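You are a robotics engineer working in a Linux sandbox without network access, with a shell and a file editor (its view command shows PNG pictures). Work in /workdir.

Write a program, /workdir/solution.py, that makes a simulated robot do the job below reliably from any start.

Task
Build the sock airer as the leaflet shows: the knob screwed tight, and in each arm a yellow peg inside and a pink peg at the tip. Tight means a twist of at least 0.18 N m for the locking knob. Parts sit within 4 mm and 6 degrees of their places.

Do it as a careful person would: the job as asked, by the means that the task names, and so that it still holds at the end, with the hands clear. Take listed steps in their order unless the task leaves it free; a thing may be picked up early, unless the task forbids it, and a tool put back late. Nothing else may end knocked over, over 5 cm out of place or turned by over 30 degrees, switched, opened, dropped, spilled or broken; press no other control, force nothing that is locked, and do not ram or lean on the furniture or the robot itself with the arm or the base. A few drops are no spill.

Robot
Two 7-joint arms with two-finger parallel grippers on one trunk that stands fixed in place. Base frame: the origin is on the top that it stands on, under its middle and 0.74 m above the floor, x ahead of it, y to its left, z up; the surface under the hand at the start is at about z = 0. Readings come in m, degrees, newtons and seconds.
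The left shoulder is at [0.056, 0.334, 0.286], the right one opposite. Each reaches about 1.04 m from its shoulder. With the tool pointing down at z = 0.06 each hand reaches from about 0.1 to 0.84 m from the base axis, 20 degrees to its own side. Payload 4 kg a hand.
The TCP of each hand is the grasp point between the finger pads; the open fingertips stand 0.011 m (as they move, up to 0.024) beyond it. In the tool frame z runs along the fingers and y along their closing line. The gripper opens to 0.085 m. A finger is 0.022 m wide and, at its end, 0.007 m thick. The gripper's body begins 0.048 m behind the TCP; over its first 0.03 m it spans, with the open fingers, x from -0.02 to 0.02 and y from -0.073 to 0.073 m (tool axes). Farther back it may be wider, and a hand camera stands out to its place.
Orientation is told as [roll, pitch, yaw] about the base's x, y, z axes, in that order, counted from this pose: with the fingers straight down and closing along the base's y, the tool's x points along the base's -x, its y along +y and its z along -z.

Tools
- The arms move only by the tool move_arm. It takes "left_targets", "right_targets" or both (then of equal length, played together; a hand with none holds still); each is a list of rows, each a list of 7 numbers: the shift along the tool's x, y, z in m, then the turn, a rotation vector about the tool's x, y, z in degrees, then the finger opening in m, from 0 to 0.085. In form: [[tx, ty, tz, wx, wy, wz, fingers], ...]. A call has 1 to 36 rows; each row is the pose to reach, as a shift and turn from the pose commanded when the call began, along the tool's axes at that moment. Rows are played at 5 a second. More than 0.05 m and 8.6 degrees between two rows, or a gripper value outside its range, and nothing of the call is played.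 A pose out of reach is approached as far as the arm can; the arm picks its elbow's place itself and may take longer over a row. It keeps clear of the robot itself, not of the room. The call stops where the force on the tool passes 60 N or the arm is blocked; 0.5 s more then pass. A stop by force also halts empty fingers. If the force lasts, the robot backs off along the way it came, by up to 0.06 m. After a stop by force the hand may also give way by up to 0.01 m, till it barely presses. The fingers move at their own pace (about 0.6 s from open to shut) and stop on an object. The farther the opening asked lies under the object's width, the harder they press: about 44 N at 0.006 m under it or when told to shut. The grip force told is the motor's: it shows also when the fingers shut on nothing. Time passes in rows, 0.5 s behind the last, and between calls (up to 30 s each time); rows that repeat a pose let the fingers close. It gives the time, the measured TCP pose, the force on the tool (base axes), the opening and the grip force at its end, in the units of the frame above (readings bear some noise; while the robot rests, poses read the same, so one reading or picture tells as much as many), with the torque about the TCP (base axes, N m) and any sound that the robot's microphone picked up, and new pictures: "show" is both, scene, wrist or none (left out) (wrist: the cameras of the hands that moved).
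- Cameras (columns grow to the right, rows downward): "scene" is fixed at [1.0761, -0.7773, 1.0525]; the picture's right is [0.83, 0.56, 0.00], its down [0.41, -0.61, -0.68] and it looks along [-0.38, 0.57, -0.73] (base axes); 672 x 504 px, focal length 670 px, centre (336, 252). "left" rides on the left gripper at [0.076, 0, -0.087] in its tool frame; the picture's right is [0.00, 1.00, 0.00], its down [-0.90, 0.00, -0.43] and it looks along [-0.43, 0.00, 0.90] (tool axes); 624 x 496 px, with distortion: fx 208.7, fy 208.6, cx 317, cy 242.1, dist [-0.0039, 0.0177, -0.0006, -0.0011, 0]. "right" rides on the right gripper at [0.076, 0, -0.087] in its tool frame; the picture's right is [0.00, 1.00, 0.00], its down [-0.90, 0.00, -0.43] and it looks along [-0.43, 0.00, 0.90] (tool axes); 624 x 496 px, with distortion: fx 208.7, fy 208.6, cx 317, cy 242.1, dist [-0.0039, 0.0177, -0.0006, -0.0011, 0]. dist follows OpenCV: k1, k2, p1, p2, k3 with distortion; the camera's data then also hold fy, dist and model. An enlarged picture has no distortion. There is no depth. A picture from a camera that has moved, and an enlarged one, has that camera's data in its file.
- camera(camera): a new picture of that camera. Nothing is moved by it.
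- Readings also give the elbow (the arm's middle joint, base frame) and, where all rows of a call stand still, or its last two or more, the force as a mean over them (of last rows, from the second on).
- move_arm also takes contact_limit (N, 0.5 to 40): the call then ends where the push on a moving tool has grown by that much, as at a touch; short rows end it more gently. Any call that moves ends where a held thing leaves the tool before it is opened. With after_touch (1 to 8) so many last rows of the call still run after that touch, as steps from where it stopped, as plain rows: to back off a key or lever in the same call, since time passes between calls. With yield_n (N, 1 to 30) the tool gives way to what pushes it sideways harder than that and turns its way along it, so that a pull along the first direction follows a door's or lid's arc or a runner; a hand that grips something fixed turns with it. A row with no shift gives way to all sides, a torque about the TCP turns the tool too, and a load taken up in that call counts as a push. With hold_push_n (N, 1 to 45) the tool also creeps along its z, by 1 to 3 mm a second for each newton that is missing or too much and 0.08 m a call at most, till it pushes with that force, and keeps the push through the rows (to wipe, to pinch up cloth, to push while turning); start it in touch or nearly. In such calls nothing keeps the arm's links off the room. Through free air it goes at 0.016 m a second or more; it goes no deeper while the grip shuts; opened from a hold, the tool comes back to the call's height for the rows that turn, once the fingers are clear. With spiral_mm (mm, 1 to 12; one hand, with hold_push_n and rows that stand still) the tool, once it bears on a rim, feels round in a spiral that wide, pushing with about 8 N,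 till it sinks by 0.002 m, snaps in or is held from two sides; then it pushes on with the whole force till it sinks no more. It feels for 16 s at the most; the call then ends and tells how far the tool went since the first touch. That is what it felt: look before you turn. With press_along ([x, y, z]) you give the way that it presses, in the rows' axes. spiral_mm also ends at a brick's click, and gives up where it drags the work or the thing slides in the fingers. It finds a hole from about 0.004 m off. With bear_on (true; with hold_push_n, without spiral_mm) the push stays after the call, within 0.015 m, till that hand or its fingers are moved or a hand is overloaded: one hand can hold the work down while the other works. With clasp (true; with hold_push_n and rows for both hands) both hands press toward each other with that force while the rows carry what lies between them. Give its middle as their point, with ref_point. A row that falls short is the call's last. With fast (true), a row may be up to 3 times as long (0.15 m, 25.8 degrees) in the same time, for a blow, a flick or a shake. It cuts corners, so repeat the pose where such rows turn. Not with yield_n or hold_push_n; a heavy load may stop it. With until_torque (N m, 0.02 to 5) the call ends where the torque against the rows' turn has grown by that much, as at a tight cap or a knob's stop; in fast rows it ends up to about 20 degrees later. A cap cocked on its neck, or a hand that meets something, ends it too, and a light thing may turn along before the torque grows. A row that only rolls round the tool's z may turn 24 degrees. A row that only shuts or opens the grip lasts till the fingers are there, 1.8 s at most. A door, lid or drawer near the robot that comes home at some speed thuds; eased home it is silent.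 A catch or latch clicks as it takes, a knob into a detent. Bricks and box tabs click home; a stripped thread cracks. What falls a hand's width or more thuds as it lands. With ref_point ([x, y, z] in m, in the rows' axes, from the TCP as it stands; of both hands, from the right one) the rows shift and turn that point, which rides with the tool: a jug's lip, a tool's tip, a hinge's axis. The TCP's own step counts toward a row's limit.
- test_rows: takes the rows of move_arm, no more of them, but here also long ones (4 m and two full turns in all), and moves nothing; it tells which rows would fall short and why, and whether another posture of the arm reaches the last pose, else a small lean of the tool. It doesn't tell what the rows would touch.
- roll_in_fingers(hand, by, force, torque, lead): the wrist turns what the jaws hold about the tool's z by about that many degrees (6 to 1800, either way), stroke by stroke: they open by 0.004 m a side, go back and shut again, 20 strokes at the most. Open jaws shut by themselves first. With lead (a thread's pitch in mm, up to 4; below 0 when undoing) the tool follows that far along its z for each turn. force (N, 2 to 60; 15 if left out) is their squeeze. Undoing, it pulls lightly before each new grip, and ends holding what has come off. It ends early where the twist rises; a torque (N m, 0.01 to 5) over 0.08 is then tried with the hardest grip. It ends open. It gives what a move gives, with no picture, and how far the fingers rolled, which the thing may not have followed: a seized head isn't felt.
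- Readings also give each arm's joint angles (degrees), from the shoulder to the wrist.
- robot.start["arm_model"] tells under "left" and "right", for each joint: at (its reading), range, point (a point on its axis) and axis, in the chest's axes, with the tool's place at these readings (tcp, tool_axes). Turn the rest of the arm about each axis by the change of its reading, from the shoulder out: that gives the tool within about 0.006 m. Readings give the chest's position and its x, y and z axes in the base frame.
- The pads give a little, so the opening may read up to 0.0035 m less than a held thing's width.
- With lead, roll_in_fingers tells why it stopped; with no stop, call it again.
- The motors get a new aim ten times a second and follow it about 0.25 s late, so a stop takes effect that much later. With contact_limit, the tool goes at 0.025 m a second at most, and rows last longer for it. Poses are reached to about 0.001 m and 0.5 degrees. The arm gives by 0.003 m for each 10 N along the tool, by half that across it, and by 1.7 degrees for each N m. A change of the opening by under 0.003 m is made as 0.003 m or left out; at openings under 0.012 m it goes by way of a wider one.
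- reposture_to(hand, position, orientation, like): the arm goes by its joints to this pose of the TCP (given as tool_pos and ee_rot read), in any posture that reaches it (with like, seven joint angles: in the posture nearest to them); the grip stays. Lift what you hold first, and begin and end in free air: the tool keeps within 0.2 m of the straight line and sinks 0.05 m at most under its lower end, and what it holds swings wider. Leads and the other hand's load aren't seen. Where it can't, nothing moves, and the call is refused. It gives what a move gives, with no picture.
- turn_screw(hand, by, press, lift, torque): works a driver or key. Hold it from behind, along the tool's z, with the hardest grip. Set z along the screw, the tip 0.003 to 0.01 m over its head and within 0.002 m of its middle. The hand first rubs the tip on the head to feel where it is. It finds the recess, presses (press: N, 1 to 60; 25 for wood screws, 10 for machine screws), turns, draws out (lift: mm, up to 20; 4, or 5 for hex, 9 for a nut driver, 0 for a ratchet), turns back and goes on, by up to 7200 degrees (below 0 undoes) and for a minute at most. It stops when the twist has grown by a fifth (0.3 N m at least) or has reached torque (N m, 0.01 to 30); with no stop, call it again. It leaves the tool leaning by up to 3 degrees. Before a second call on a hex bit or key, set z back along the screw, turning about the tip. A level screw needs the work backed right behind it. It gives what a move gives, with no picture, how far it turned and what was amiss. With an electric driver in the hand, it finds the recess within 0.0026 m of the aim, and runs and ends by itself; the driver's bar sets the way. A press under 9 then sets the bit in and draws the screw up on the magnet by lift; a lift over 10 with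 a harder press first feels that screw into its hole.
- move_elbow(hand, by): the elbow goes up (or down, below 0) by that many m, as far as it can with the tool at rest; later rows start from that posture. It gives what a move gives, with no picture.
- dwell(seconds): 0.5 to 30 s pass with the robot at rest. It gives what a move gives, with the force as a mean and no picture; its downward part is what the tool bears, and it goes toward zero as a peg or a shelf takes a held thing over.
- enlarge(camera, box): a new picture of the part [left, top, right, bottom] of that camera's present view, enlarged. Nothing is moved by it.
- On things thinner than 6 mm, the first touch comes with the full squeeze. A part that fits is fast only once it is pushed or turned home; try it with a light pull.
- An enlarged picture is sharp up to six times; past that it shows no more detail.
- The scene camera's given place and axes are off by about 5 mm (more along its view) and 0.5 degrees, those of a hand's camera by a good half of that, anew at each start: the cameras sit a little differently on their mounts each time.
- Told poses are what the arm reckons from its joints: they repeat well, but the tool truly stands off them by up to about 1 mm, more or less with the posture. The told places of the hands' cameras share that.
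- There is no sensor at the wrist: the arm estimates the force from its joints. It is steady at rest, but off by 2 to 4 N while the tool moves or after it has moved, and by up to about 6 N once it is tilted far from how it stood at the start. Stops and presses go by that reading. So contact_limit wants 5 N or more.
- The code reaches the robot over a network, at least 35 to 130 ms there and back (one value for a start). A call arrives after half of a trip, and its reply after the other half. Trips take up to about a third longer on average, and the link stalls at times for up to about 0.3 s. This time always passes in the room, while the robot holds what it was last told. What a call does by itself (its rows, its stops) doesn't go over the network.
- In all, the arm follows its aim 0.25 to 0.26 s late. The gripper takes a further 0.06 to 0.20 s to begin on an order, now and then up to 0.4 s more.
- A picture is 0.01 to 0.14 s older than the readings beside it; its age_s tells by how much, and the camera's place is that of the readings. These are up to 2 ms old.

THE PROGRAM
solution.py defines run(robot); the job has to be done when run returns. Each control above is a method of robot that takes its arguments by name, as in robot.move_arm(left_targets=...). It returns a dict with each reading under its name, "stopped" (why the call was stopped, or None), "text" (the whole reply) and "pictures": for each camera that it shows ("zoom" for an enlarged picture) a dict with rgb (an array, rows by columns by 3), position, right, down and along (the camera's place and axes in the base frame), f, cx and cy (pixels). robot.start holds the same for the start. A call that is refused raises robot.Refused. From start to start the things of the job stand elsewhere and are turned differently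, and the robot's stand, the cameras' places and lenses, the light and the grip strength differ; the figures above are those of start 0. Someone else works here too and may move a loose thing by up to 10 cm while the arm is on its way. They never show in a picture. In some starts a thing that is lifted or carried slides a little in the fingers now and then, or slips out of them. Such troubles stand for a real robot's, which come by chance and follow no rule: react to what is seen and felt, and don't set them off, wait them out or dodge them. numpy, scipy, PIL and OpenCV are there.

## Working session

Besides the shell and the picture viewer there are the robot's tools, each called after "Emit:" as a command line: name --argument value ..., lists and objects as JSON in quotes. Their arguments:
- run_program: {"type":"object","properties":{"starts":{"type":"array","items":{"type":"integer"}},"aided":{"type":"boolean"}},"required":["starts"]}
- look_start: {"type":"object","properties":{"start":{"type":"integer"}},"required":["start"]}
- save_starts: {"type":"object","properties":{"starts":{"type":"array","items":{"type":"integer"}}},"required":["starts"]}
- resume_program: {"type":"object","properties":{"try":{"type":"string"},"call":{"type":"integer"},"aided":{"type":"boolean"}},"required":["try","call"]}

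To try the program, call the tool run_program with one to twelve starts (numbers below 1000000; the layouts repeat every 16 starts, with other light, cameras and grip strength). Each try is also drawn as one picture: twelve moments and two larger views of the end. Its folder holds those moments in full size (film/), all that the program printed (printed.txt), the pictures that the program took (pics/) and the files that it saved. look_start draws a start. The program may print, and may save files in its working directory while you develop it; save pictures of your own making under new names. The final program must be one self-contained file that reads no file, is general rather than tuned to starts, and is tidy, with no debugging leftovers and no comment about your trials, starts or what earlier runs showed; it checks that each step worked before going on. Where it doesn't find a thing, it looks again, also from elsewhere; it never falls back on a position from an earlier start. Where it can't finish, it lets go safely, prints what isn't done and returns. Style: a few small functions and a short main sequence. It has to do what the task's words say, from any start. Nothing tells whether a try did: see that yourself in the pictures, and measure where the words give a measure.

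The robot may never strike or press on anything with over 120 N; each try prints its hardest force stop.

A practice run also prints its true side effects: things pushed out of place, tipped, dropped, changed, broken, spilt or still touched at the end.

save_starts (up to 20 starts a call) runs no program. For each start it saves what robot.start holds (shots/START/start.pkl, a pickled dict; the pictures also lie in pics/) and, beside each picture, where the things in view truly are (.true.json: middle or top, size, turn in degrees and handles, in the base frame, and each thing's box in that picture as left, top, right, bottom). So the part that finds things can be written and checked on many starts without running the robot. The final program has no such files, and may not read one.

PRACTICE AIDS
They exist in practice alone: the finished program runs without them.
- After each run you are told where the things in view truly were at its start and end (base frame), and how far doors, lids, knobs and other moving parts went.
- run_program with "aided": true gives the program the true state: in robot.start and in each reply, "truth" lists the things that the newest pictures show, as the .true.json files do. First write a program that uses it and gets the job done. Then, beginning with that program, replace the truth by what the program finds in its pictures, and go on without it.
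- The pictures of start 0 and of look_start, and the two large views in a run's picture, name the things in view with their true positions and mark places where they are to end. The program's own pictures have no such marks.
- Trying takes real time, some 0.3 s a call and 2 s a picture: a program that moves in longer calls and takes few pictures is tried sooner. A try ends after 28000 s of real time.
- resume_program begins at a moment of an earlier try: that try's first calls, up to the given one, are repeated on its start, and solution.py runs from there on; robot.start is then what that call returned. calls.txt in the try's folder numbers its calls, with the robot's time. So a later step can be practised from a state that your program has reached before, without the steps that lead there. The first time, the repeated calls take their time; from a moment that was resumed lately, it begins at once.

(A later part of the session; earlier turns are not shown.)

View /workdir/tmp/a.png

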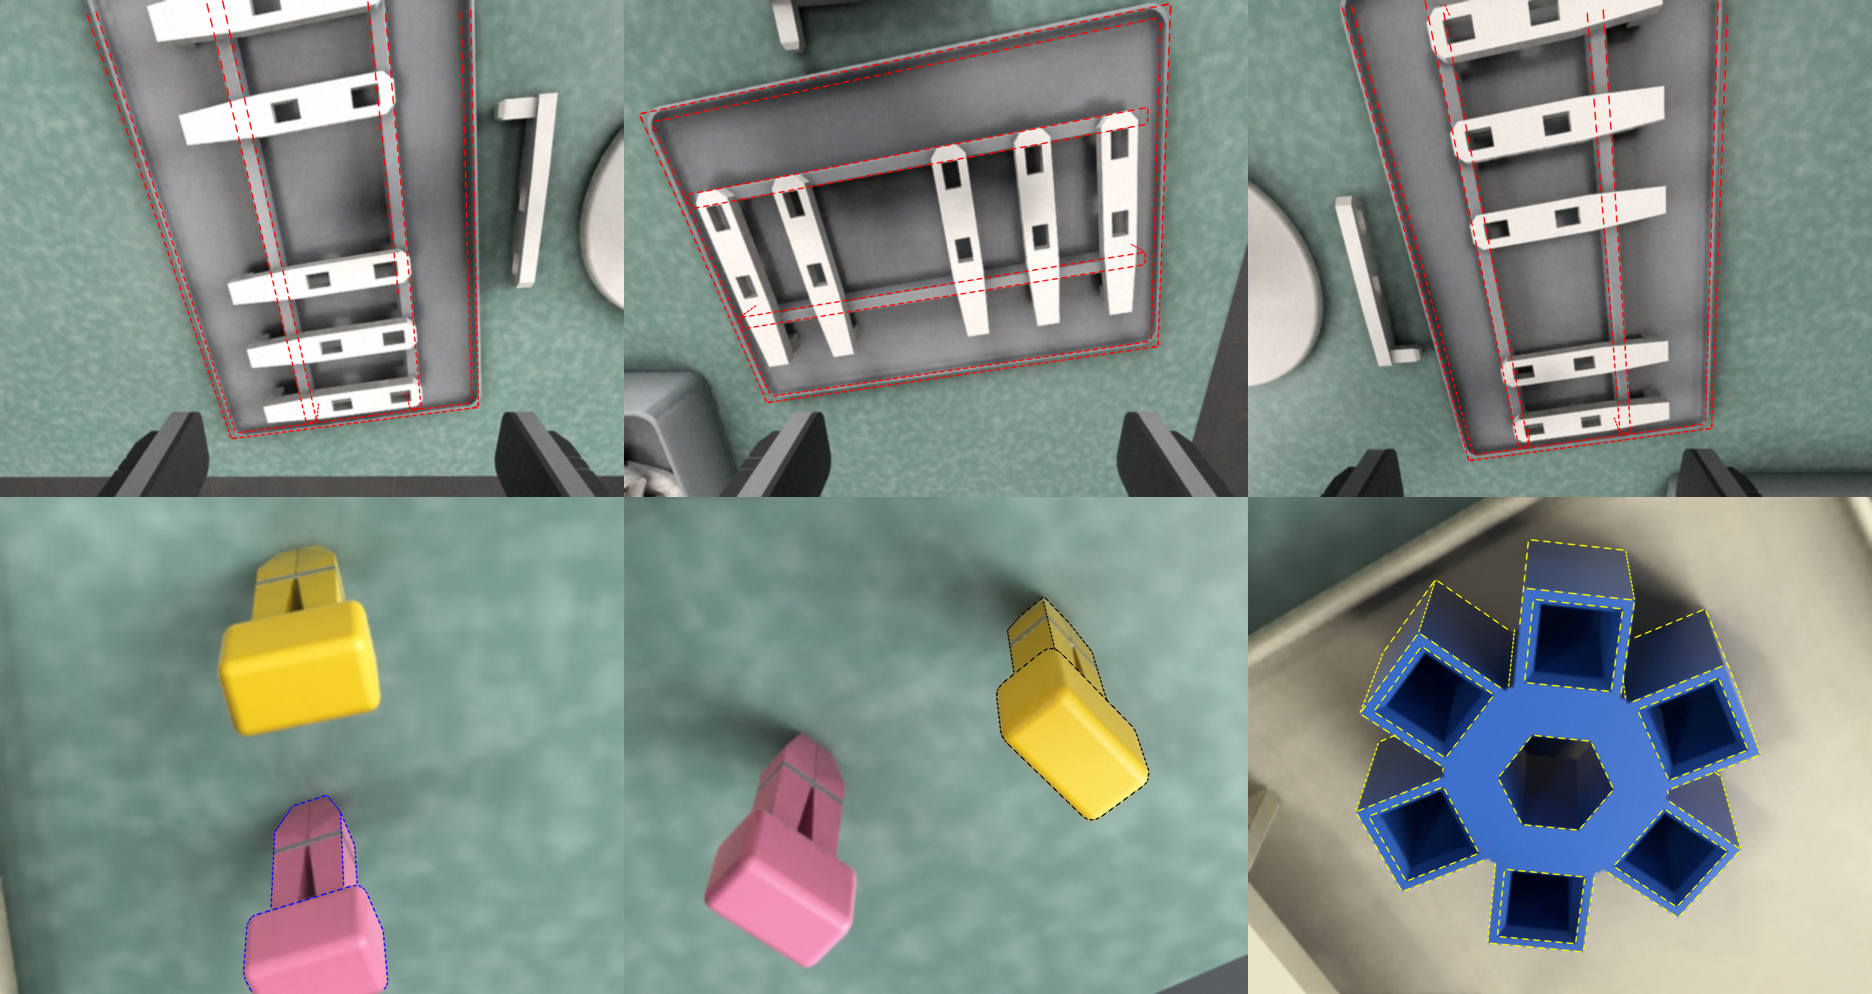

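```bash
cd /workdir && ls -la && wc -l src/*.py exp/*.py && cat src/00_head.py src/10_geometry.py
```

```text
total 64
drwxr-xr-x  9 agent agent  4096 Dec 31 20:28 .
drwxr-xr-x 22 root  root   4096 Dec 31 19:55 ..
-rw-r--r--  1 agent agent  1327 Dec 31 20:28 dev.py
drwxr-xr-x  2 agent agent  4096 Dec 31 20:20 exp
-rw-r--r--  1 agent agent   598 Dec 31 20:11 mont.py
drwxr-xr-x  2 agent agent  4096 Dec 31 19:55 pics
drwxr-xr-x  5 agent agent  4096 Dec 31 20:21 runs
drwxr-xr-x 17 agent agent  4096 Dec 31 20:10 shots
-rw-r--r--  1 agent agent   669 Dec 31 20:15 showlog.py
-rw-r--r--  1 agent agent 11105 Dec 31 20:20 solution.py
drwxr-xr-x  2 agent agent  4096 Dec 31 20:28 src
drwxr-xr-x  3 agent agent  4096 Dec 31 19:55 start0
drwxr-xr-x  2 agent agent  4096 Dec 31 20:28 tmp
   21 src/00_head.py
  172 src/10_geometry.py
   63 src/15_models.py
  195 src/20_vision.py
   73 src/30_kinematics.py
   49 exp/base.py
   30 exp/e1.py
   37 exp/e2.py
  139 exp/kin.py
  779 total
"""Builds the sock airer: hub, six arms, locking knob, six yellow and six pink pegs.

Every thing is a solid model that is fitted to the edges in the hand cameras' pictures. A part is
gripped where there is room, passed to the other hand if it lies the wrong way up, measured against
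its seat in one picture, pushed home and looked at again. Poses are 4 x 4 matrices in the base frame,
in metres; the models' dimensions are in millimetres.
"""
from collections import namedtuple
from functools import cached_property, lru_cache

import cv2
import numpy as np
from scipy import ndimage
from scipy.spatial import ConvexHull
from scipy.spatial.transform import Rotation

MM = 0.001
X, Y, Z = np.eye(3)
DOWN = np.diag([-1.0, 1.0, -1.0])


# ---------------------------------------------------------------- rigid motions

def turn(axis, degrees):
    """Rotation matrix about an axis."""
    return cv2.Rodrigues(unit(axis) * np.radians(degrees))[0]


def rotvec(R):
    return Rotation.from_matrix(R).as_rotvec()


def unit(v):
    v = np.asarray(v, float)
    return v / np.maximum(np.linalg.norm(v, axis=-1, keepdims=True), 1e-12)


def pose(position=(0, 0, 0), R=np.eye(3)):
    T = np.eye(4)
    T[:3, :3], T[:3, 3] = R, position
    return T


def upright(position, yaw=0.0):
    return pose(position, turn(Z, yaw))


def inverse(T):
    return pose(-T[:3, :3].T @ T[:3, 3], T[:3, :3].T)


def apply(T, points):
    return np.asarray(points) @ T[:3, :3].T + T[:3, 3]


def shifted(T, by):
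    """The pose moved by a vector of the base frame."""
    return pose(T[:3, 3] + by, T[:3, :3])


def nudged(T, x):
    """The pose shifted by x[:3] and turned about its own origin by x[3:], in base axes."""
    return pose(T[:3, 3] + x[:3], cv2.Rodrigues(np.array(x[3:], float))[0] @ T[:3, :3])


def difference(A, B):
    """The nudge that takes pose B to pose A."""
    return np.r_[A[:3, 3] - B[:3, 3], rotvec(A[:3, :3] @ B[:3, :3].T)]


def gap(A, B):
    """Distance in metres and angle in degrees between two poses."""
    x = difference(A, B)
    return np.linalg.norm(x[:3]), np.degrees(np.linalg.norm(x[3:]))


def yaw_of(T):
    return np.degrees(np.arctan2(T[1, 0], T[0, 0]))


def tilt_of(T):
    return np.degrees(np.arccos(np.clip(T[2, 2], -1, 1)))


# ---------------------------------------------------------------- solids

Edges = namedtuple("Edges", "points along n1 n2 sharp")


class Solid:
    """A union of convex pieces, each given by its corners in mm.

    Rims are the outlines of holes in flat faces, counter-clockwise as seen from outside.
    """

    def __init__(self, pieces, rims=(), step=2.0):
        self.hulls = [ConvexHull(np.asarray(piece) * MM) for piece in pieces]
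        self.rims, self.step = [np.asarray(rim) * MM for rim in rims], step * MM
        planes = [np.unique(hull.equations.round(6), axis=0) for hull in self.hulls]
        self.planes = np.vstack(planes)
        self.first_plane = np.cumsum([0] + [len(p) for p in planes[:-1]])
        self.corners = np.vstack([hull.points[hull.vertices] for hull in self.hulls])
        self.middle = (self.corners.min(axis=0) + self.corners.max(axis=0)) / 2
        self.radius = np.linalg.norm(self.corners - self.middle, axis=1).max()

    def distance(self, points):
        """Signed distance of points from the solid; outside it is a lower bound."""
        height = points @ self.planes[:, :3].T + self.planes[:, 3]
        return np.maximum.reduceat(height, self.first_plane, axis=1).min(axis=1)

    def hides(self, points, eye, margin=0.0):
        """Whether the solid, grown by a margin, lies between each point and the eye."""
        height = points @ self.planes[:, :3].T + self.planes[:, 3] - margin
        slope = (eye - points) @ self.planes[:, :3].T
        slope[np.abs(slope) < 1e-12] = 1e-12
        crossing = -height / slope
        enter = np.maximum.reduceat(np.where(slope < 0, crossing, 0.0), self.first_plane, axis=1)
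        leave = np.minimum.reduceat(np.where(slope > 0, crossing, 1.0), self.first_plane, axis=1)
        return np.any(np.minimum(leave, 1.0) > np.maximum(enter, 0.0), axis=1)

    def _sample(self, lines):
        rows = []
        for a, b, n1, n2 in lines:
            count = int(np.ceil(np.linalg.norm(b - a) / self.step))
            rows += [np.r_[a + (b - a) * (k + 0.5) / count, (b - a) / count, n1, n2] for k in range(count)]
        return np.array(rows).reshape(-1, 4, 3)

    @cached_property
    def edges(self):
        """Points along the outer edges, each with its stretch of edge and the two faces' normals."""
        lines = []
        for hull in self.hulls:
            normals = hull.equations[:, :3]
            for i, k in np.ndindex(hull.neighbors.shape):
                j = hull.neighbors[i, k]
                if i < j and normals[i] @ normals[j] < 0.99999:
                    lines.append((*hull.points[np.delete(hull.simplices[i], k)], normals[i], normals[j]))
        rows = self._sample(lines)
        points, _, n1, n2 = rows.transpose(1, 0, 2)
        free = np.minimum(self.distance(points + MM * (0.2 * n1 - 0.05 * n2)),
                          self.distance(points + MM * (0.2 * n2 - 0.05 * n1))) > 0
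        sharp = np.sum(n1 * n2, axis=1)[free] < np.cos(np.radians(38))
        rims = self._sample((a, b, *[unit(np.cross(rim[1] - rim[0], rim[2] - rim[1]))] * 2)
                            for rim in self.rims for a, b in zip(rim, np.roll(rim, -1, axis=0)))
        return Edges(*np.vstack([rows[free], rims]).transpose(1, 0, 2), np.r_[sharp, np.ones(len(rims), bool)])

    @cached_property
    def skin(self):
        """Corners and edge points, thinned out: they stand for the solid in tests for room."""
        points = np.vstack([self.corners, self.edges.points])
        return points[np.sort(np.unique(np.round(points / self.step), axis=0, return_index=True)[1])]


def rect(x0, x1, half_y, z):
    return np.array([[x0, -half_y, z], [x1, -half_y, z], [x1, half_y, z], [x0, half_y, z]], float)


def box(x0, x1, y0, y1, z0, z1):
    return np.array([[x, y, z] for x in (x0, x1) for y in (y0, y1) for z in (z0, z1)], float)


def loft(*sections):
    """Corners of a stack of rectangles (x0, x1, half_y, z)."""
    return np.vstack([rect(*section) for section in sections])


def lathe(*profile, sides=24):
    """Corners of a stack of regular polygons (radius, z); a hexagon's radius goes to its flats."""
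    angle = (np.arange(sides) + 0.5) * 2 * np.pi / sides
    scale = 1 / np.cos(np.pi / 6) if sides == 6 else 1.0
    return np.vstack([np.c_[scale * r * np.cos(angle), scale * r * np.sin(angle), np.full(sides, z)]
                      for r, z in profile])


def rounded(corners, radius):
    """Corners of a box with rounded edges."""
    octant = [[np.cos(a) * np.cos(e), np.sin(a) * np.cos(e), np.sin(e)]
              for e in np.radians([0, 30, 60]) for a in np.radians([0, 30, 60, 90])] + [Z]
    outward = np.sign(corners - corners.mean(axis=0))
    return np.vstack([c + radius * s * (np.array(octant) - 1) for c, s in zip(corners, outward)])


def sixfold(corners):
    return [corners @ turn(Z, 60 * k).T for k in range(6)]


def tray(half_x, half_y):
    """Floor and four walls."""
    return [box(-half_x + 3, half_x - 3, -half_y + 3, half_y - 3, 0, 4)] + [
        piece * flip for flip in (1, [-1, -1, 1])
        for piece in (box(half_x - 5, half_x, -half_y, half_y, 3, 14), box(-half_x, half_x, half_y - 5, half_y, 3, 14))]
```

```bash
cd /workdir && cat src/15_models.py src/20_vision.py
```

```text
# ---------------------------------------------------------------- the things

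COLLAR_TOP, STUD_TOP, HUB_HEIGHT, BAR_HEIGHT, SOCKET_RADIUS = 104.6, 154.4, 26.0, 10.0, 22.75
INNER_HOLE, OUTER_HOLE = 49.9, 91.8
SLOTS = [(x, y) for x in (-5, 40, 85) for y in (-66, -22, 22, 66)]
HOLDER_TOP = 38.0

STAND = Solid([lathe((78, 0), (79.4, 0.8), (80, 2.4), (80, 8.4), (79.4, 9.8), (78, 10.4), (9, 16.4), sides=48),
               lathe((9, 12), (9, 102)), lathe((15, 100.6), (15, COLLAR_TOP)),
               lathe((7.5, 103), (7.5, 127.8), (5.5, 130.4), sides=6), lathe((4, 129), (4, 152.4), (3, STUD_TOP))])
HUB = Solid([lathe((15.25, 0), (15.25, HUB_HEIGHT), sides=6)] + sixfold(box(12, 30.75, -8, 8, 0, HUB_HEIGHT)),
            [lathe((7.8, HUB_HEIGHT), sides=6), lathe((7.8, 0), sides=6)[::-1]]
            + sixfold(rect(SOCKET_RADIUS - 6.5, SOCKET_RADIUS + 6.5, 6.5, HUB_HEIGHT)))
ARM = Solid([[[x, side * y, z] for x, y in ((-6, 7), (36, 9.5), (101.8, 9.5), (106.8, 5))
              for side in (-1, 1) for z in (0, BAR_HEIGHT)],
             loft((-5, 5, 5, 1), (-5, 5, 5, -18), (-3.55, 3.55, 3.55, -21))],
            [rect(x - 7.1, x + 7.1, 4.6, z)[::way] for x in (INNER_HOLE, OUTER_HOLE)
             for z, way in ((BAR_HEIGHT, 1), (0, -1))])
KNOB = Solid([lathe((27, 0), (27, 4), sides=48), lathe((16.5, 1), (16.5, 22), (12, 26), sides=32)])
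PEG = Solid([rounded(box(-10.5, 10.5, -6, 6, 0, 15), 2),
             loft((-6.5, 6.5, 4, 1), (-6.5, 6.5, 4, -24), (-3.55, 3.55, 2.75, -33))], step=1.5)
PEG_TRAY = Solid(tray(139.5, 114.5) + [box(-26.3, 106.3, -90, 90, 3, HOLDER_TOP)],
                 [rect(x - 4.6, x + 4.6, 7.1, HOLDER_TOP) + [0, y, 0] for x, y in SLOTS], step=6)
ARM_TRAY = Solid(tray(150, 100) + [box(-134, 134, y - 4, y + 4, 3, 28) for y in (-29, 50)], step=6)
LEAFLET = Solid([loft((-195, 2, 210, 0), (-160, -150, 210, 265))], step=10)


def fingertip(opening):
    """How far the fingertips stand beyond the TCP, in mm, at an opening in mm."""
    return 24 - 57.15 + np.sqrt(57.15 ** 2 - (opening / 2 - 5.85) ** 2)


@lru_cache(maxsize=None)
def gripper(opening):
    """The hand in its tool frame at an opening in whole mm: fingers, palm, cameras and wrist."""
    tip, y = fingertip(opening), opening / 2
    finger = [box(-11, 11, y, y + 6.5, tip - 37.5, tip), box(-7.5, 7.5, y + 6, y + 13.5, tip - 38, tip - 5),
              np.vstack([box(-14, 14, y, y + 16, tip - 38, tip - 36), box(-14, 14, y, y + 31, tip - 52, tip - 46)]),
              np.vstack([box(-14, 14, y + 18, y + 31, tip - 52, tip - 48), box(-14, 14, 45, 68, -95, -70)]),
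              np.vstack([box(-18, 18, y, y + 14, tip - 48, tip - 44), box(-20, 20, 6, 20, -88, -70)])]
    body = [loft((-18, 18, 18, -49), (-20, 20, 42, -80), (-20, 20, 42, -100)),
            lathe((34, -98), (40, -108), (40, -290), sides=10), box(-53, -28, -15, 15, -120, -83),
            box(36, 82, -46, 46, -160, -136), loft((72, 97, 13, -104), (36, 75, 13, -128), (84, 88, 13, -92))]
    return Solid(finger + [piece * [1, -1, 1] for piece in finger] + body, step=5)


class Body:
    """A thing in the room: its solid, its pose and, where it has a telling one, its colour."""

    def __init__(self, solid, T, colour=None):
        self.solid, self.T, self.colour = solid, T, colour

    @property
    def middle(self):
        return apply(self.T, self.solid.middle)

    def distance(self, points):
        return self.solid.distance(apply(inverse(self.T), points))

    def at(self, T):
        return Body(self.solid, T, self.colour)


# ---------------------------------------------------------------- pictures and model fitting

def ramp(value, low, high):
    return np.clip((value - low) / (high - low), 0, 1)


class View:
    """A picture without distortion, its camera's pose, and the hands that stood in the way."""

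    def __init__(self, picture, mount=np.eye(4), hands=()):
        axes = Rotation.from_matrix(np.c_[picture["right"], picture["down"], picture["along"]]).as_matrix()
        self.told = pose(picture["position"], axes)
        self.T, self.hands = self.told @ mount, list(hands)
        self.f, self.centre = picture["f"], np.array([picture["cx"], picture["cy"]]) - 0.5
        self.image = cv2.GaussianBlur(picture["rgb"].astype(np.float32), (0, 0), 0.8)
        self.size = np.array(self.image.shape[1::-1])
        self.tints = {}

    @property
    def eye(self):
        return self.T[:3, 3]

    def project(self, points):
        p = apply(inverse(self.T), points)
        return self.f * p[..., :2] / np.maximum(p[..., 2:], 1e-3) + self.centre

    def shows(self, uv, border=4):
        return np.all((uv > border) & (uv < self.size - 1 - border), axis=-1)

    def pixels_per_mm(self, point):
        return self.f * MM / np.linalg.norm(point - self.eye)

    def tint(self, colour):
        """For each pixel, from 0 to 1, how surely it has that colour."""
        if colour not in self.tints:
            r, g, b = np.moveaxis(self.image / (self.image.max(axis=2, keepdims=True) + 12), 2, 0)
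            self.tints[colour] = {
                "yellow": lambda: ramp(np.minimum(r + 0.05, g + 0.1) - b, 0.36, 0.5),
                "pink": lambda: ramp(np.minimum(r - g, 2 * (b - g) + 0.1), 0.08, 0.18),
                "blue": lambda: ramp(b - np.maximum(r, g), 0.1, 0.22),
            }[colour]().astype(np.float32)
        return self.tints[colour]


def sample(image, uv):
    uv = uv.astype(np.float32)
    return cv2.remap(image, uv[..., 0], uv[..., 1], cv2.INTER_LINEAR, borderMode=cv2.BORDER_REPLICATE)


def hidden(points, eye, bodies, margin=0.5 * MM):
    """Whether any of the bodies lies between each point and the eye."""
    result = np.zeros(len(points), bool)
    rays = points - eye
    for body in bodies:
        along = np.clip((rays @ (body.middle - eye)) / np.sum(rays * rays, axis=1), 0, 1)
        near = np.linalg.norm(eye + along[:, None] * rays - body.middle, axis=1) < body.solid.radius + margin
        near &= ~result
        if near.any():
            local = inverse(body.T)
            result[near] = body.solid.hides(apply(local, points[near]), apply(local, eye), margin)
    return result


def visible_edges(body, view, others):
    """The body's edge points that the view should show, and which of them are on an outline."""
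    edges, eye = body.solid.edges, apply(inverse(body.T), view.eye)
    sight = unit(eye - edges.points)
    face1, face2 = np.sum(sight * edges.n1, axis=1), np.sum(sight * edges.n2, axis=1)
    outline = face1 * face2 < 0
    i = np.flatnonzero(outline | (edges.sharp & (np.minimum(face1, face2) > 0.08)))
    i = i[view.shows(view.project(apply(body.T, edges.points[i])))]
    i = i[~body.solid.hides(edges.points[i], eye, -0.03 * MM)]
    i = i[~hidden(apply(body.T, edges.points[i]), view.eye, [*others, *view.hands])]
    return i, outline[i]


Match = namedtuple("Match", "slope offset weight found length")


def match_edges(body, view, visible, sigma):
    """Looks across each visible edge point for the picture's edge, some sigma pixels to either side.

    Gives the pixels that the point moves for a nudge of the body, the pixels that it should move,
    a weight, how well an edge was found there (0 to 1) and the pixels of edge that it stands for.
    """
    (i, outline), edges, R = visible, body.solid.edges, body.T[:3, :3]
    points = apply(body.T, edges.points[i])
    uv = view.project(points)
    tangent = view.project(points + edges.along[i] @ R.T) - uv
    length, tangent = np.linalg.norm(tangent, axis=1), unit(tangent)
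    normal = tangent[:, ::-1] * [-1, 1]
    local = apply(inverse(view.T), points)
    slope = np.c_[normal, -np.sum(normal * local[:, :2], axis=1) / local[:, 2]] @ view.T[:3, :3].T
    slope *= view.f / local[:, 2:]
    outward = np.where(np.sum(slope * ((edges.n1 + edges.n2)[i] @ R.T), axis=1) < 0, -1, 1)[:, None]
    normal, slope = normal * outward, slope * outward

    steps = np.arange(-int(2.5 * sigma + 4), int(2.5 * sigma + 4) + 1)
    line = uv[:, None] + steps[:, None] * normal[:, None]
    profile = sum(sample(view.image, line + k * tangent[:, None]) for k in (-1.5, 0, 1.5)) / 3
    gradient = np.linalg.norm(profile[:, 2:] - profile[:, :-2], axis=2) / 2
    before, here, after = gradient[:, :-2], gradient[:, 1:-1], gradient[:, 2:]
    peak = (here >= before) & (here > after)
    offset = steps[2:-2] + peak * 0.5 * (before - after) / np.minimum(before - 2 * here + after, -1e-6)
    contrast = (here / (profile[:, 2:-2].mean(axis=2) + 40)) ** 2
    found = peak * contrast / (contrast + 0.025 ** 2)
    if body.colour:
        tint = sample(view.tint(body.colour), line)
        inner, outer = tint[:, :-4], tint[:, 4:]
        found = found * np.where(outline[:, None], (0.1 + 0.9 * inner) * (1 - 0.4 * outer),
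                                 0.1 + 0.9 * np.maximum(inner, outer))
    found = found * np.exp(-0.5 * (offset / sigma) ** 2)
    best = np.arange(len(i)), found.argmax(axis=1)
    length = np.minimum(length, 20) * np.where(outline, 1.0, 0.6)
    return Match(np.c_[slope, np.cross(points - body.T[:3, 3], slope)], offset[best],
                 found[best] * length / (8 * sigma ** 2), found[best], length)


def robust_step(slope, offset, weight, sigma, stiffness, pull):
    """The nudge that best explains the edge offsets, against a spring that pulls to the prior pose."""
    x = np.zeros(slope.shape[1])
    for k in range(3):
        w = weight / (1 + ((offset - slope @ x) / (sigma * (1.5, 0.8, 0.5)[k])) ** 2)
        x = np.linalg.solve(slope.T @ (slope * w[:, None]) + stiffness, slope.T @ (w * offset) + stiffness @ pull)
    return x


def spring(mm, degrees, axes=np.eye(3)):
    """Stiffness of a prior on a pose, from its spread along and about the given axes."""
    spread = np.r_[np.broadcast_to(mm, 3) * MM, np.radians(np.broadcast_to(degrees, 3))]
    both = np.kron(np.eye(2), axes)
    return both @ np.diag(spread ** -2.0) @ both.T


def search_widths(first, last):
    count = int(np.ceil(np.log(first / last) / np.log(1.6)))
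    return [first, *np.geomspace(first, last, count + 1), last]


Fit = namedtuple("Fit", "T score seen")


def fit(body, views, others=(), stiffness=spring(5, 10), search=2.0):
    """Fits the body's pose to the edges in the views, looking up to about twice search (mm) away.

    Gives the pose, the share of its visible edges that were found and the mm of edge that were in view.
    """
    moved, finest = body.at(body.T), 0.15 if len(views) == 1 else 0.3
    for k, width in enumerate(search_widths(search, finest)):
        if k % 2 == 0:
            shown = [(view, visible_edges(moved, view, others)) for view in views]
            shown = [(view, visible) for view, visible in shown if len(visible[0])]
        if not shown:
            return Fit(body.T, 0.0, 0.0)
        scales = [view.pixels_per_mm(moved.middle) for view, _ in shown]
        sigmas = [max(width * scale, 1.2) for scale in scales]
        matches = [match_edges(moved, view, visible, sigma) for (view, visible), sigma in zip(shown, sigmas)]
        slope, offset, weight, found, length = (np.concatenate(column) for column in zip(*matches))
        counts = [len(m.offset) for m in matches]
        moved.T = nudged(moved.T, robust_step(slope, offset, weight, np.repeat(sigmas, counts), stiffness,
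                                              difference(body.T, moved.T)))
    return Fit(moved.T, found @ length / length.sum(), np.sum(length / np.repeat(scales, counts)))


def best_fit(body, starts, views, others, stiffness, search, enough=1.0):
    """The best of the fits from several starting poses; it stops at one that is good enough."""
    best = Fit(body.T, 0.0, 0.0)
    for T in starts:
        best = max(best, fit(body.at(T), views, others, stiffness, search), key=lambda f: f.score)
        if best.score >= enough:
            break
    return best


def calibrate(body, views, stiffness):
    """How a hand camera truly sits against its told place, from its views of one body at rest."""
    mount, moved = np.eye(4), body.at(body.T)
    both = np.block([[stiffness, np.zeros((6, 6))], [np.zeros((6, 6)), spring(3, 0.3)]])
    for width in search_widths(3.0, 0.25):
        columns = []
        for view in views:
            view.T = view.told @ mount
            sigma = max(width * view.pixels_per_mm(moved.middle), 1.2)
            m = match_edges(moved, view, visible_edges(moved, view, ()), sigma)
            R, lever = view.told[:3, :3], np.cross(np.eye(3), view.eye - moved.T[:3, 3])
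            carried = np.block([[R, lever @ R], [np.zeros((3, 3)), R]])
            columns.append((np.c_[m.slope, -m.slope @ carried], m.offset, m.weight, np.full(len(m.offset), sigma)))
        x = robust_step(*map(np.concatenate, zip(*columns)), both,
                        np.r_[difference(body.T, moved.T), difference(np.eye(4), mount)])
        moved.T, mount = nudged(moved.T, x[:6]), nudged(mount, x[6:])
    for view in views:
        view.T = view.told @ mount
    return mount, moved.T
```

```bash
cd /workdir && cat src/30_kinematics.py dev.py exp/base.py && cat showlog.py mont.py
```

```text
# ---------------------------------------------------------------- arm kinematics

def turns(axis, radians):
    """Rotation matrices about one axis for an array of angles."""
    K = np.cross(np.eye(3), axis)
    a = np.asarray(radians)[..., None, None]
    return np.eye(3) + np.sin(a) * K + (1 - np.cos(a)) * (K @ K)


class Kinematics:
    """Forward and inverse kinematics of one arm, for many postures at once."""

    def __init__(self, start, side):
        model = start["arm_model"][side]
        chest = pose(start["chest position"], np.array(start["chest axes"]).T)
        self.limit = np.array(model["range"], float)
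        self.axes = unit(model["axis"]) @ chest[:3, :3].T
        self.points = apply(chest, model["point"])
        self.tool = chest @ pose(model["tcp"], np.array(model["tool_axes"]).T)
        tool, points, axes = self.forward(-np.array([model["at"]]))
        self.tool, self.points, self.axes = tool[0], points[0], axes[0]
        self.sign = np.sign(self.axes[:, 1] + self.axes[:, 2])
        self.shoulder = np.r_[self.points[0, :2], self.points[1, 2]]
        self.upper, self.fore, self.hand = np.diff([*self.points[[1, 3, 5], 2], self.tool[2, 3]])

    def forward(self, q):
        """Tool poses, joint places and joint axes for postures in degrees."""
        R, p = np.tile(np.eye(3), (len(q), 1, 1)), np.zeros((len(q), 3))
        points, axes = [], []
        for axis, point, angle in zip(self.axes, self.points, np.radians(q).T):
            points.append(R @ point + p)
            axes.append(R @ axis)
            R = R @ turns(axis, angle)
            p = points[-1] - R @ point
        T = np.tile(np.eye(4), (len(q), 1, 1))
        T[:, :3, :3], T[:, :3, 3] = R, p
        return T @ self.tool, np.stack(points, 1), np.stack(axes, 1)

    def settle(self, q, T, steps=3):
        """Moves postures onto tool poses by the least joint motion, as the robot does."""
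        for _ in range(steps):
            now, points, axes = self.forward(q)
            error = np.c_[T[:, :3, 3] - now[:, :3, 3], rotvec(T[:, :3, :3] @ now[:, :3, :3].transpose(0, 2, 1))]
            J = np.concatenate([np.cross(axes, now[:, None, :3, 3] - points), axes], axis=2)
            move = J @ np.linalg.solve(J.transpose(0, 2, 1) @ J + 1e-5 * np.eye(6), error[..., None])
            q = q + np.clip(np.degrees(move[..., 0]), -20, 20)
        return q

    def solve(self, T, swivel):
        """Postures for tool poses, with the elbow swung from straight up by so many degrees."""
        reach = T[:, :3, 3] - self.hand * T[:, :3, 2] - self.shoulder
        length = np.clip(np.linalg.norm(reach, axis=1, keepdims=True), 0.15, self.upper + self.fore - 0.002)
        u = unit(reach)
        up = unit(Z - u * u[:, 2:])
        out = np.cos(np.radians(swivel))[:, None] * up + np.sin(np.radians(swivel))[:, None] * np.cross(u, up)
        ahead = (self.upper ** 2 - self.fore ** 2 + length ** 2) / (2 * length)
        elbow = ahead * u + np.sqrt(self.upper ** 2 - ahead ** 2) * out
        R, q = np.tile(np.eye(3), (len(T), 1, 1)), []
        for link in (elbow, length * u - elbow, T[:, :3, 2]):
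            d = np.einsum("nij,ni->nj", R, unit(link))
            way = np.where(np.sum(d[:, :2] * u[:, :2], axis=1) < -0.1 * np.hypot(d[:, 0], d[:, 1]), -1, 1) if not q else 1
            q += [np.arctan2(way * d[:, 1], way * d[:, 0]), way * np.arccos(np.clip(d[:, 2], -1, 1))]
            R = R @ turns(Z, q[-2]) @ turns(Y, q[-1])
        rest = R.transpose(0, 2, 1) @ T[:, :3, :3] @ self.tool[:3, :3].T
        q.append(np.arctan2(rest[:, 1, 0], rest[:, 0, 0]))
        return self.settle(np.degrees(np.stack(q, 1)) * self.sign, T)

    def margin(self, q, T):
        """Degrees that postures keep from the joints' ends; negative where the pose is missed."""
        missed = np.linalg.norm(self.forward(q)[0][:, :3, 3] - T[:, :3, 3], axis=1) > 0.002
        room = np.minimum(q - self.limit[:, 0], self.limit[:, 1] - q)
        room[:, 3] = np.minimum(room[:, 3], q[:, 3] - 14)
        return np.where(missed, -90.0, room.min(axis=1))
# development helpers: load the sources, draw overlays
import glob,pickle,json,time,sys
for f in sorted(glob.glob('/workdir/src/*.py')): exec(compile(open(f).read(),f,'exec'))
np.set_printoptions(precision=2,suppress=True,linewidth=170)
def draw(view,bodies,others=(),sc=1,text=''):
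    im=cv2.resize(view.image[:,:,::-1].clip(0,255).astype(np.uint8),None,fx=sc,fy=sc,interpolation=cv2.INTER_CUBIC)
    for b in bodies:
        i,o=visible_edges(b,view,[x for x in others if x is not b]);e=b.solid.edges
        p=view.project(apply(b.T,e.points[i]-e.along[i]*.3));q=view.project(apply(b.T,e.points[i]+e.along[i]*.3))
        col={'pink':(255,0,0),'yellow':(0,0,0),'blue':(0,255,255)}.get(b.colour,(0,0,255))
        for a,c in zip(p,q): cv2.line(im,tuple(((a+.5)*sc*16-8).astype(int)),tuple(((c+.5)*sc*16-8).astype(int)),col,1,cv2.LINE_AA,4)
    cv2.putText(im,text,(4,14),0,0.5,(0,0,255),1)
    return im
def sheet(ims,out='tmp/a.png',cols=3,sc=1):
    H=max(i.shape[0] for i in ims);W=max(i.shape[1] for i in ims);M=np.zeros((-(-len(ims)//cols)*H,cols*W,3),np.uint8)
    for k,i in enumerate(ims): M[k//cols*H:k//cols*H+i.shape[0],k%cols*W:k%cols*W+i.shape[1]]=i
    cv2.imwrite(out,M if sc==1 else cv2.resize(M,None,fx=sc,fy=sc,interpolation=cv2.INTER_AREA))
def show6(x): return np.round(x*[1e3,1e3,1e3,57.3,57.3,57.3],2)
import cv2, numpy as np, pickle, time
from scipy.spatial.transform import Rotation as Rot
R0=np.diag([-1.,1,-1])
def pose(p,R=np.eye(3)):
    T=np.eye(4);T[:3,:3]=R;T[:3,3]=p;return T
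def tool(p,yaw=0,pitch=0,roll=0):
    # pitch about tool y, roll about tool x after yaw
    return pose(p,Rot.from_euler('z',yaw,degrees=True).as_matrix()@R0@Rot.from_euler('YX',[pitch,roll],degrees=True).as_matrix())
class B:
    def __init__(s,robot):
        s.r=robot;s.st=dict(robot.start);s.open={h:robot.start[h+'_opening'] for h in('left','right')};s.log=[]
        s.open={h:min(v,0.085) for h,v in s.open.items()}
    def T(s,h): return pose(s.st[h+'_tool_pos'],Rot.from_euler('xyz',s.st[h+'_ee_rot'],degrees=True).as_matrix()@R0)
    def call(s,name,**k):
        t=time.time()
        r=getattr(s.r,name)(**k); s.st.update({a:b for a,b in r.items() if a!='pictures'}); s.dt=time.time()-t; return r
    def move(s,h,T,op=None,hold=0,step=0.045,astep=8,**k):
        if op is not None: s.open[h]=op
        D=np.linalg.inv(s.T(h))@T; w=Rot.from_matrix(D[:3,:3]).as_rotvec(degrees=True); t=D[:3,3]
        n=int(max(1,np.ceil(np.linalg.norm(t)/step),np.ceil(np.linalg.norm(w)/astep)))
        rows=[[*(t*i/n),*(w*i/n),s.open[h]] for i in range(1,n+1)]; rows+= [rows[-1]]*hold
        r=s.call('move_arm',**{h+'_targets':[[float(x) for x in a] for a in rows]},**k)
        E=np.linalg.inv(T)@s.T(h)
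        print('move',h,np.round(T[:3,3],3),'err',np.round(s.T(h)[:3,3]-T[:3,3],4)*1000,np.round(Rot.from_matrix(E[:3,:3]).as_rotvec(degrees=True),2),'q',s.st[h+'_joint angles'],'F',s.st[h+'_wrist_force'],'op',s.st[h+'_opening'],r['stopped'],'t',s.st['time'],round(s.dt,1))
        return r
    def snap(s,h,tag,P=None,rad=None):
        if P is None:
            r=s.call('camera',camera=h); p=r['pictures'][h]
        else:
            c=s.cam(h); q=c[1].T@(np.array(P)-c[0]); f,cx,cy=s.K(h); u=f*q[0]/q[2]+cx; v=f*q[1]/q[2]+cy; a=f*rad/q[2]
            W,H=(672,504) if h=='scene' else (624,496)
            b=a*H/W
            u=np.clip(u,a,W-a); v=np.clip(v,b,H-b)
            r=s.call('enlarge',camera=h,box=[int(u-a),int(v-b),int(u+a),int(v+b)]); p=r['pictures']['zoom']
        print('snap',tag,p['f'],p['rgb'].shape,round(s.dt,1))
        s.log.append(dict(tag=tag,cam=h,pic=p,st={k:v for k,v in s.st.items() if k not in('pictures','arm_model')}))
        return p
    def K(s,h):
        return (208.7,317,242.1) if h!='scene' else (s.r.start['pictures']['scene']['f'],336,252)
    def cam(s,h):
        if h=='scene':
            p=s.r.start['pictures']['scene']; return p['position'],np.c_[p['right'],p['down'],p['along']]
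        T=s.T(h); return T[:3,:3]@[0.076,0,-0.087]+T[:3,3], T[:3,:3]@np.array([[0,1,0],[-.903,0,-.43],[-.43,0,.903]]).T
    def aim(s,P,dist,yaw,pitch=0,off=12):
        # tool pose whose camera sees P at that distance, `off` degrees above the image centre
        T=tool([0,0,0],yaw,pitch); a=np.radians(25.4-off)
        d=T[:3,:3]@[-np.sin(a),0,np.cos(a)]
        T[:3,3]=np.array(P)-d*dist-T[:3,:3]@[0.076,0,-0.087]; return T
    def save(s): pickle.dump(s.log,open('log.pkl','wb'))
import sys,pickle,cv2,numpy as np
# showlog.py log.pkl out cols scale tags...
L={e['tag']:e for e in pickle.load(open(sys.argv[1],'rb'))}
out,cols,sc=sys.argv[2],int(sys.argv[3]),float(sys.argv[4])
ims=[]
for t in sys.argv[5:]:
    im=L[t]['pic']['rgb'][:,:,::-1].copy(); im=cv2.resize(im,None,fx=sc,fy=sc,interpolation=cv2.INTER_AREA if sc<1 else cv2.INTER_CUBIC)
    cv2.putText(im,t,(4,14),0,0.5,(0,0,255),1); ims.append(im)
H=max(i.shape[0] for i in ims);W=max(i.shape[1] for i in ims)
rows=(len(ims)+cols-1)//cols
M=np.zeros((rows*H,cols*W,3),np.uint8)
for k,i in enumerate(ims): M[k//cols*H:k//cols*H+i.shape[0],k%cols*W:k%cols*W+i.shape[1]]=i
cv2.imwrite(out,M)
import sys,cv2,numpy as np
# usage: mont.py out cols scale files...
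out,cols,sc=sys.argv[1],int(sys.argv[2]),float(sys.argv[3])
ims=[]
for f in sys.argv[4:]:
    im=cv2.imread(f); im=cv2.resize(im,None,fx=sc,fy=sc,interpolation=cv2.INTER_AREA if sc<1 else cv2.INTER_CUBIC)
    cv2.putText(im,f.split('/')[-1][:-4],(4,14),0,0.45,(0,0,255),1); ims.append(im)
H=max(i.shape[0] for i in ims);W=max(i.shape[1] for i in ims)
rows=(len(ims)+cols-1)//cols
M=np.zeros((rows*H,cols*W,3),np.uint8)
for k,i in enumerate(ims): M[k//cols*H:k//cols*H+i.shape[0],k%cols*W:k%cols*W+i.shape[1]]=i
cv2.imwrite(out,M)
```

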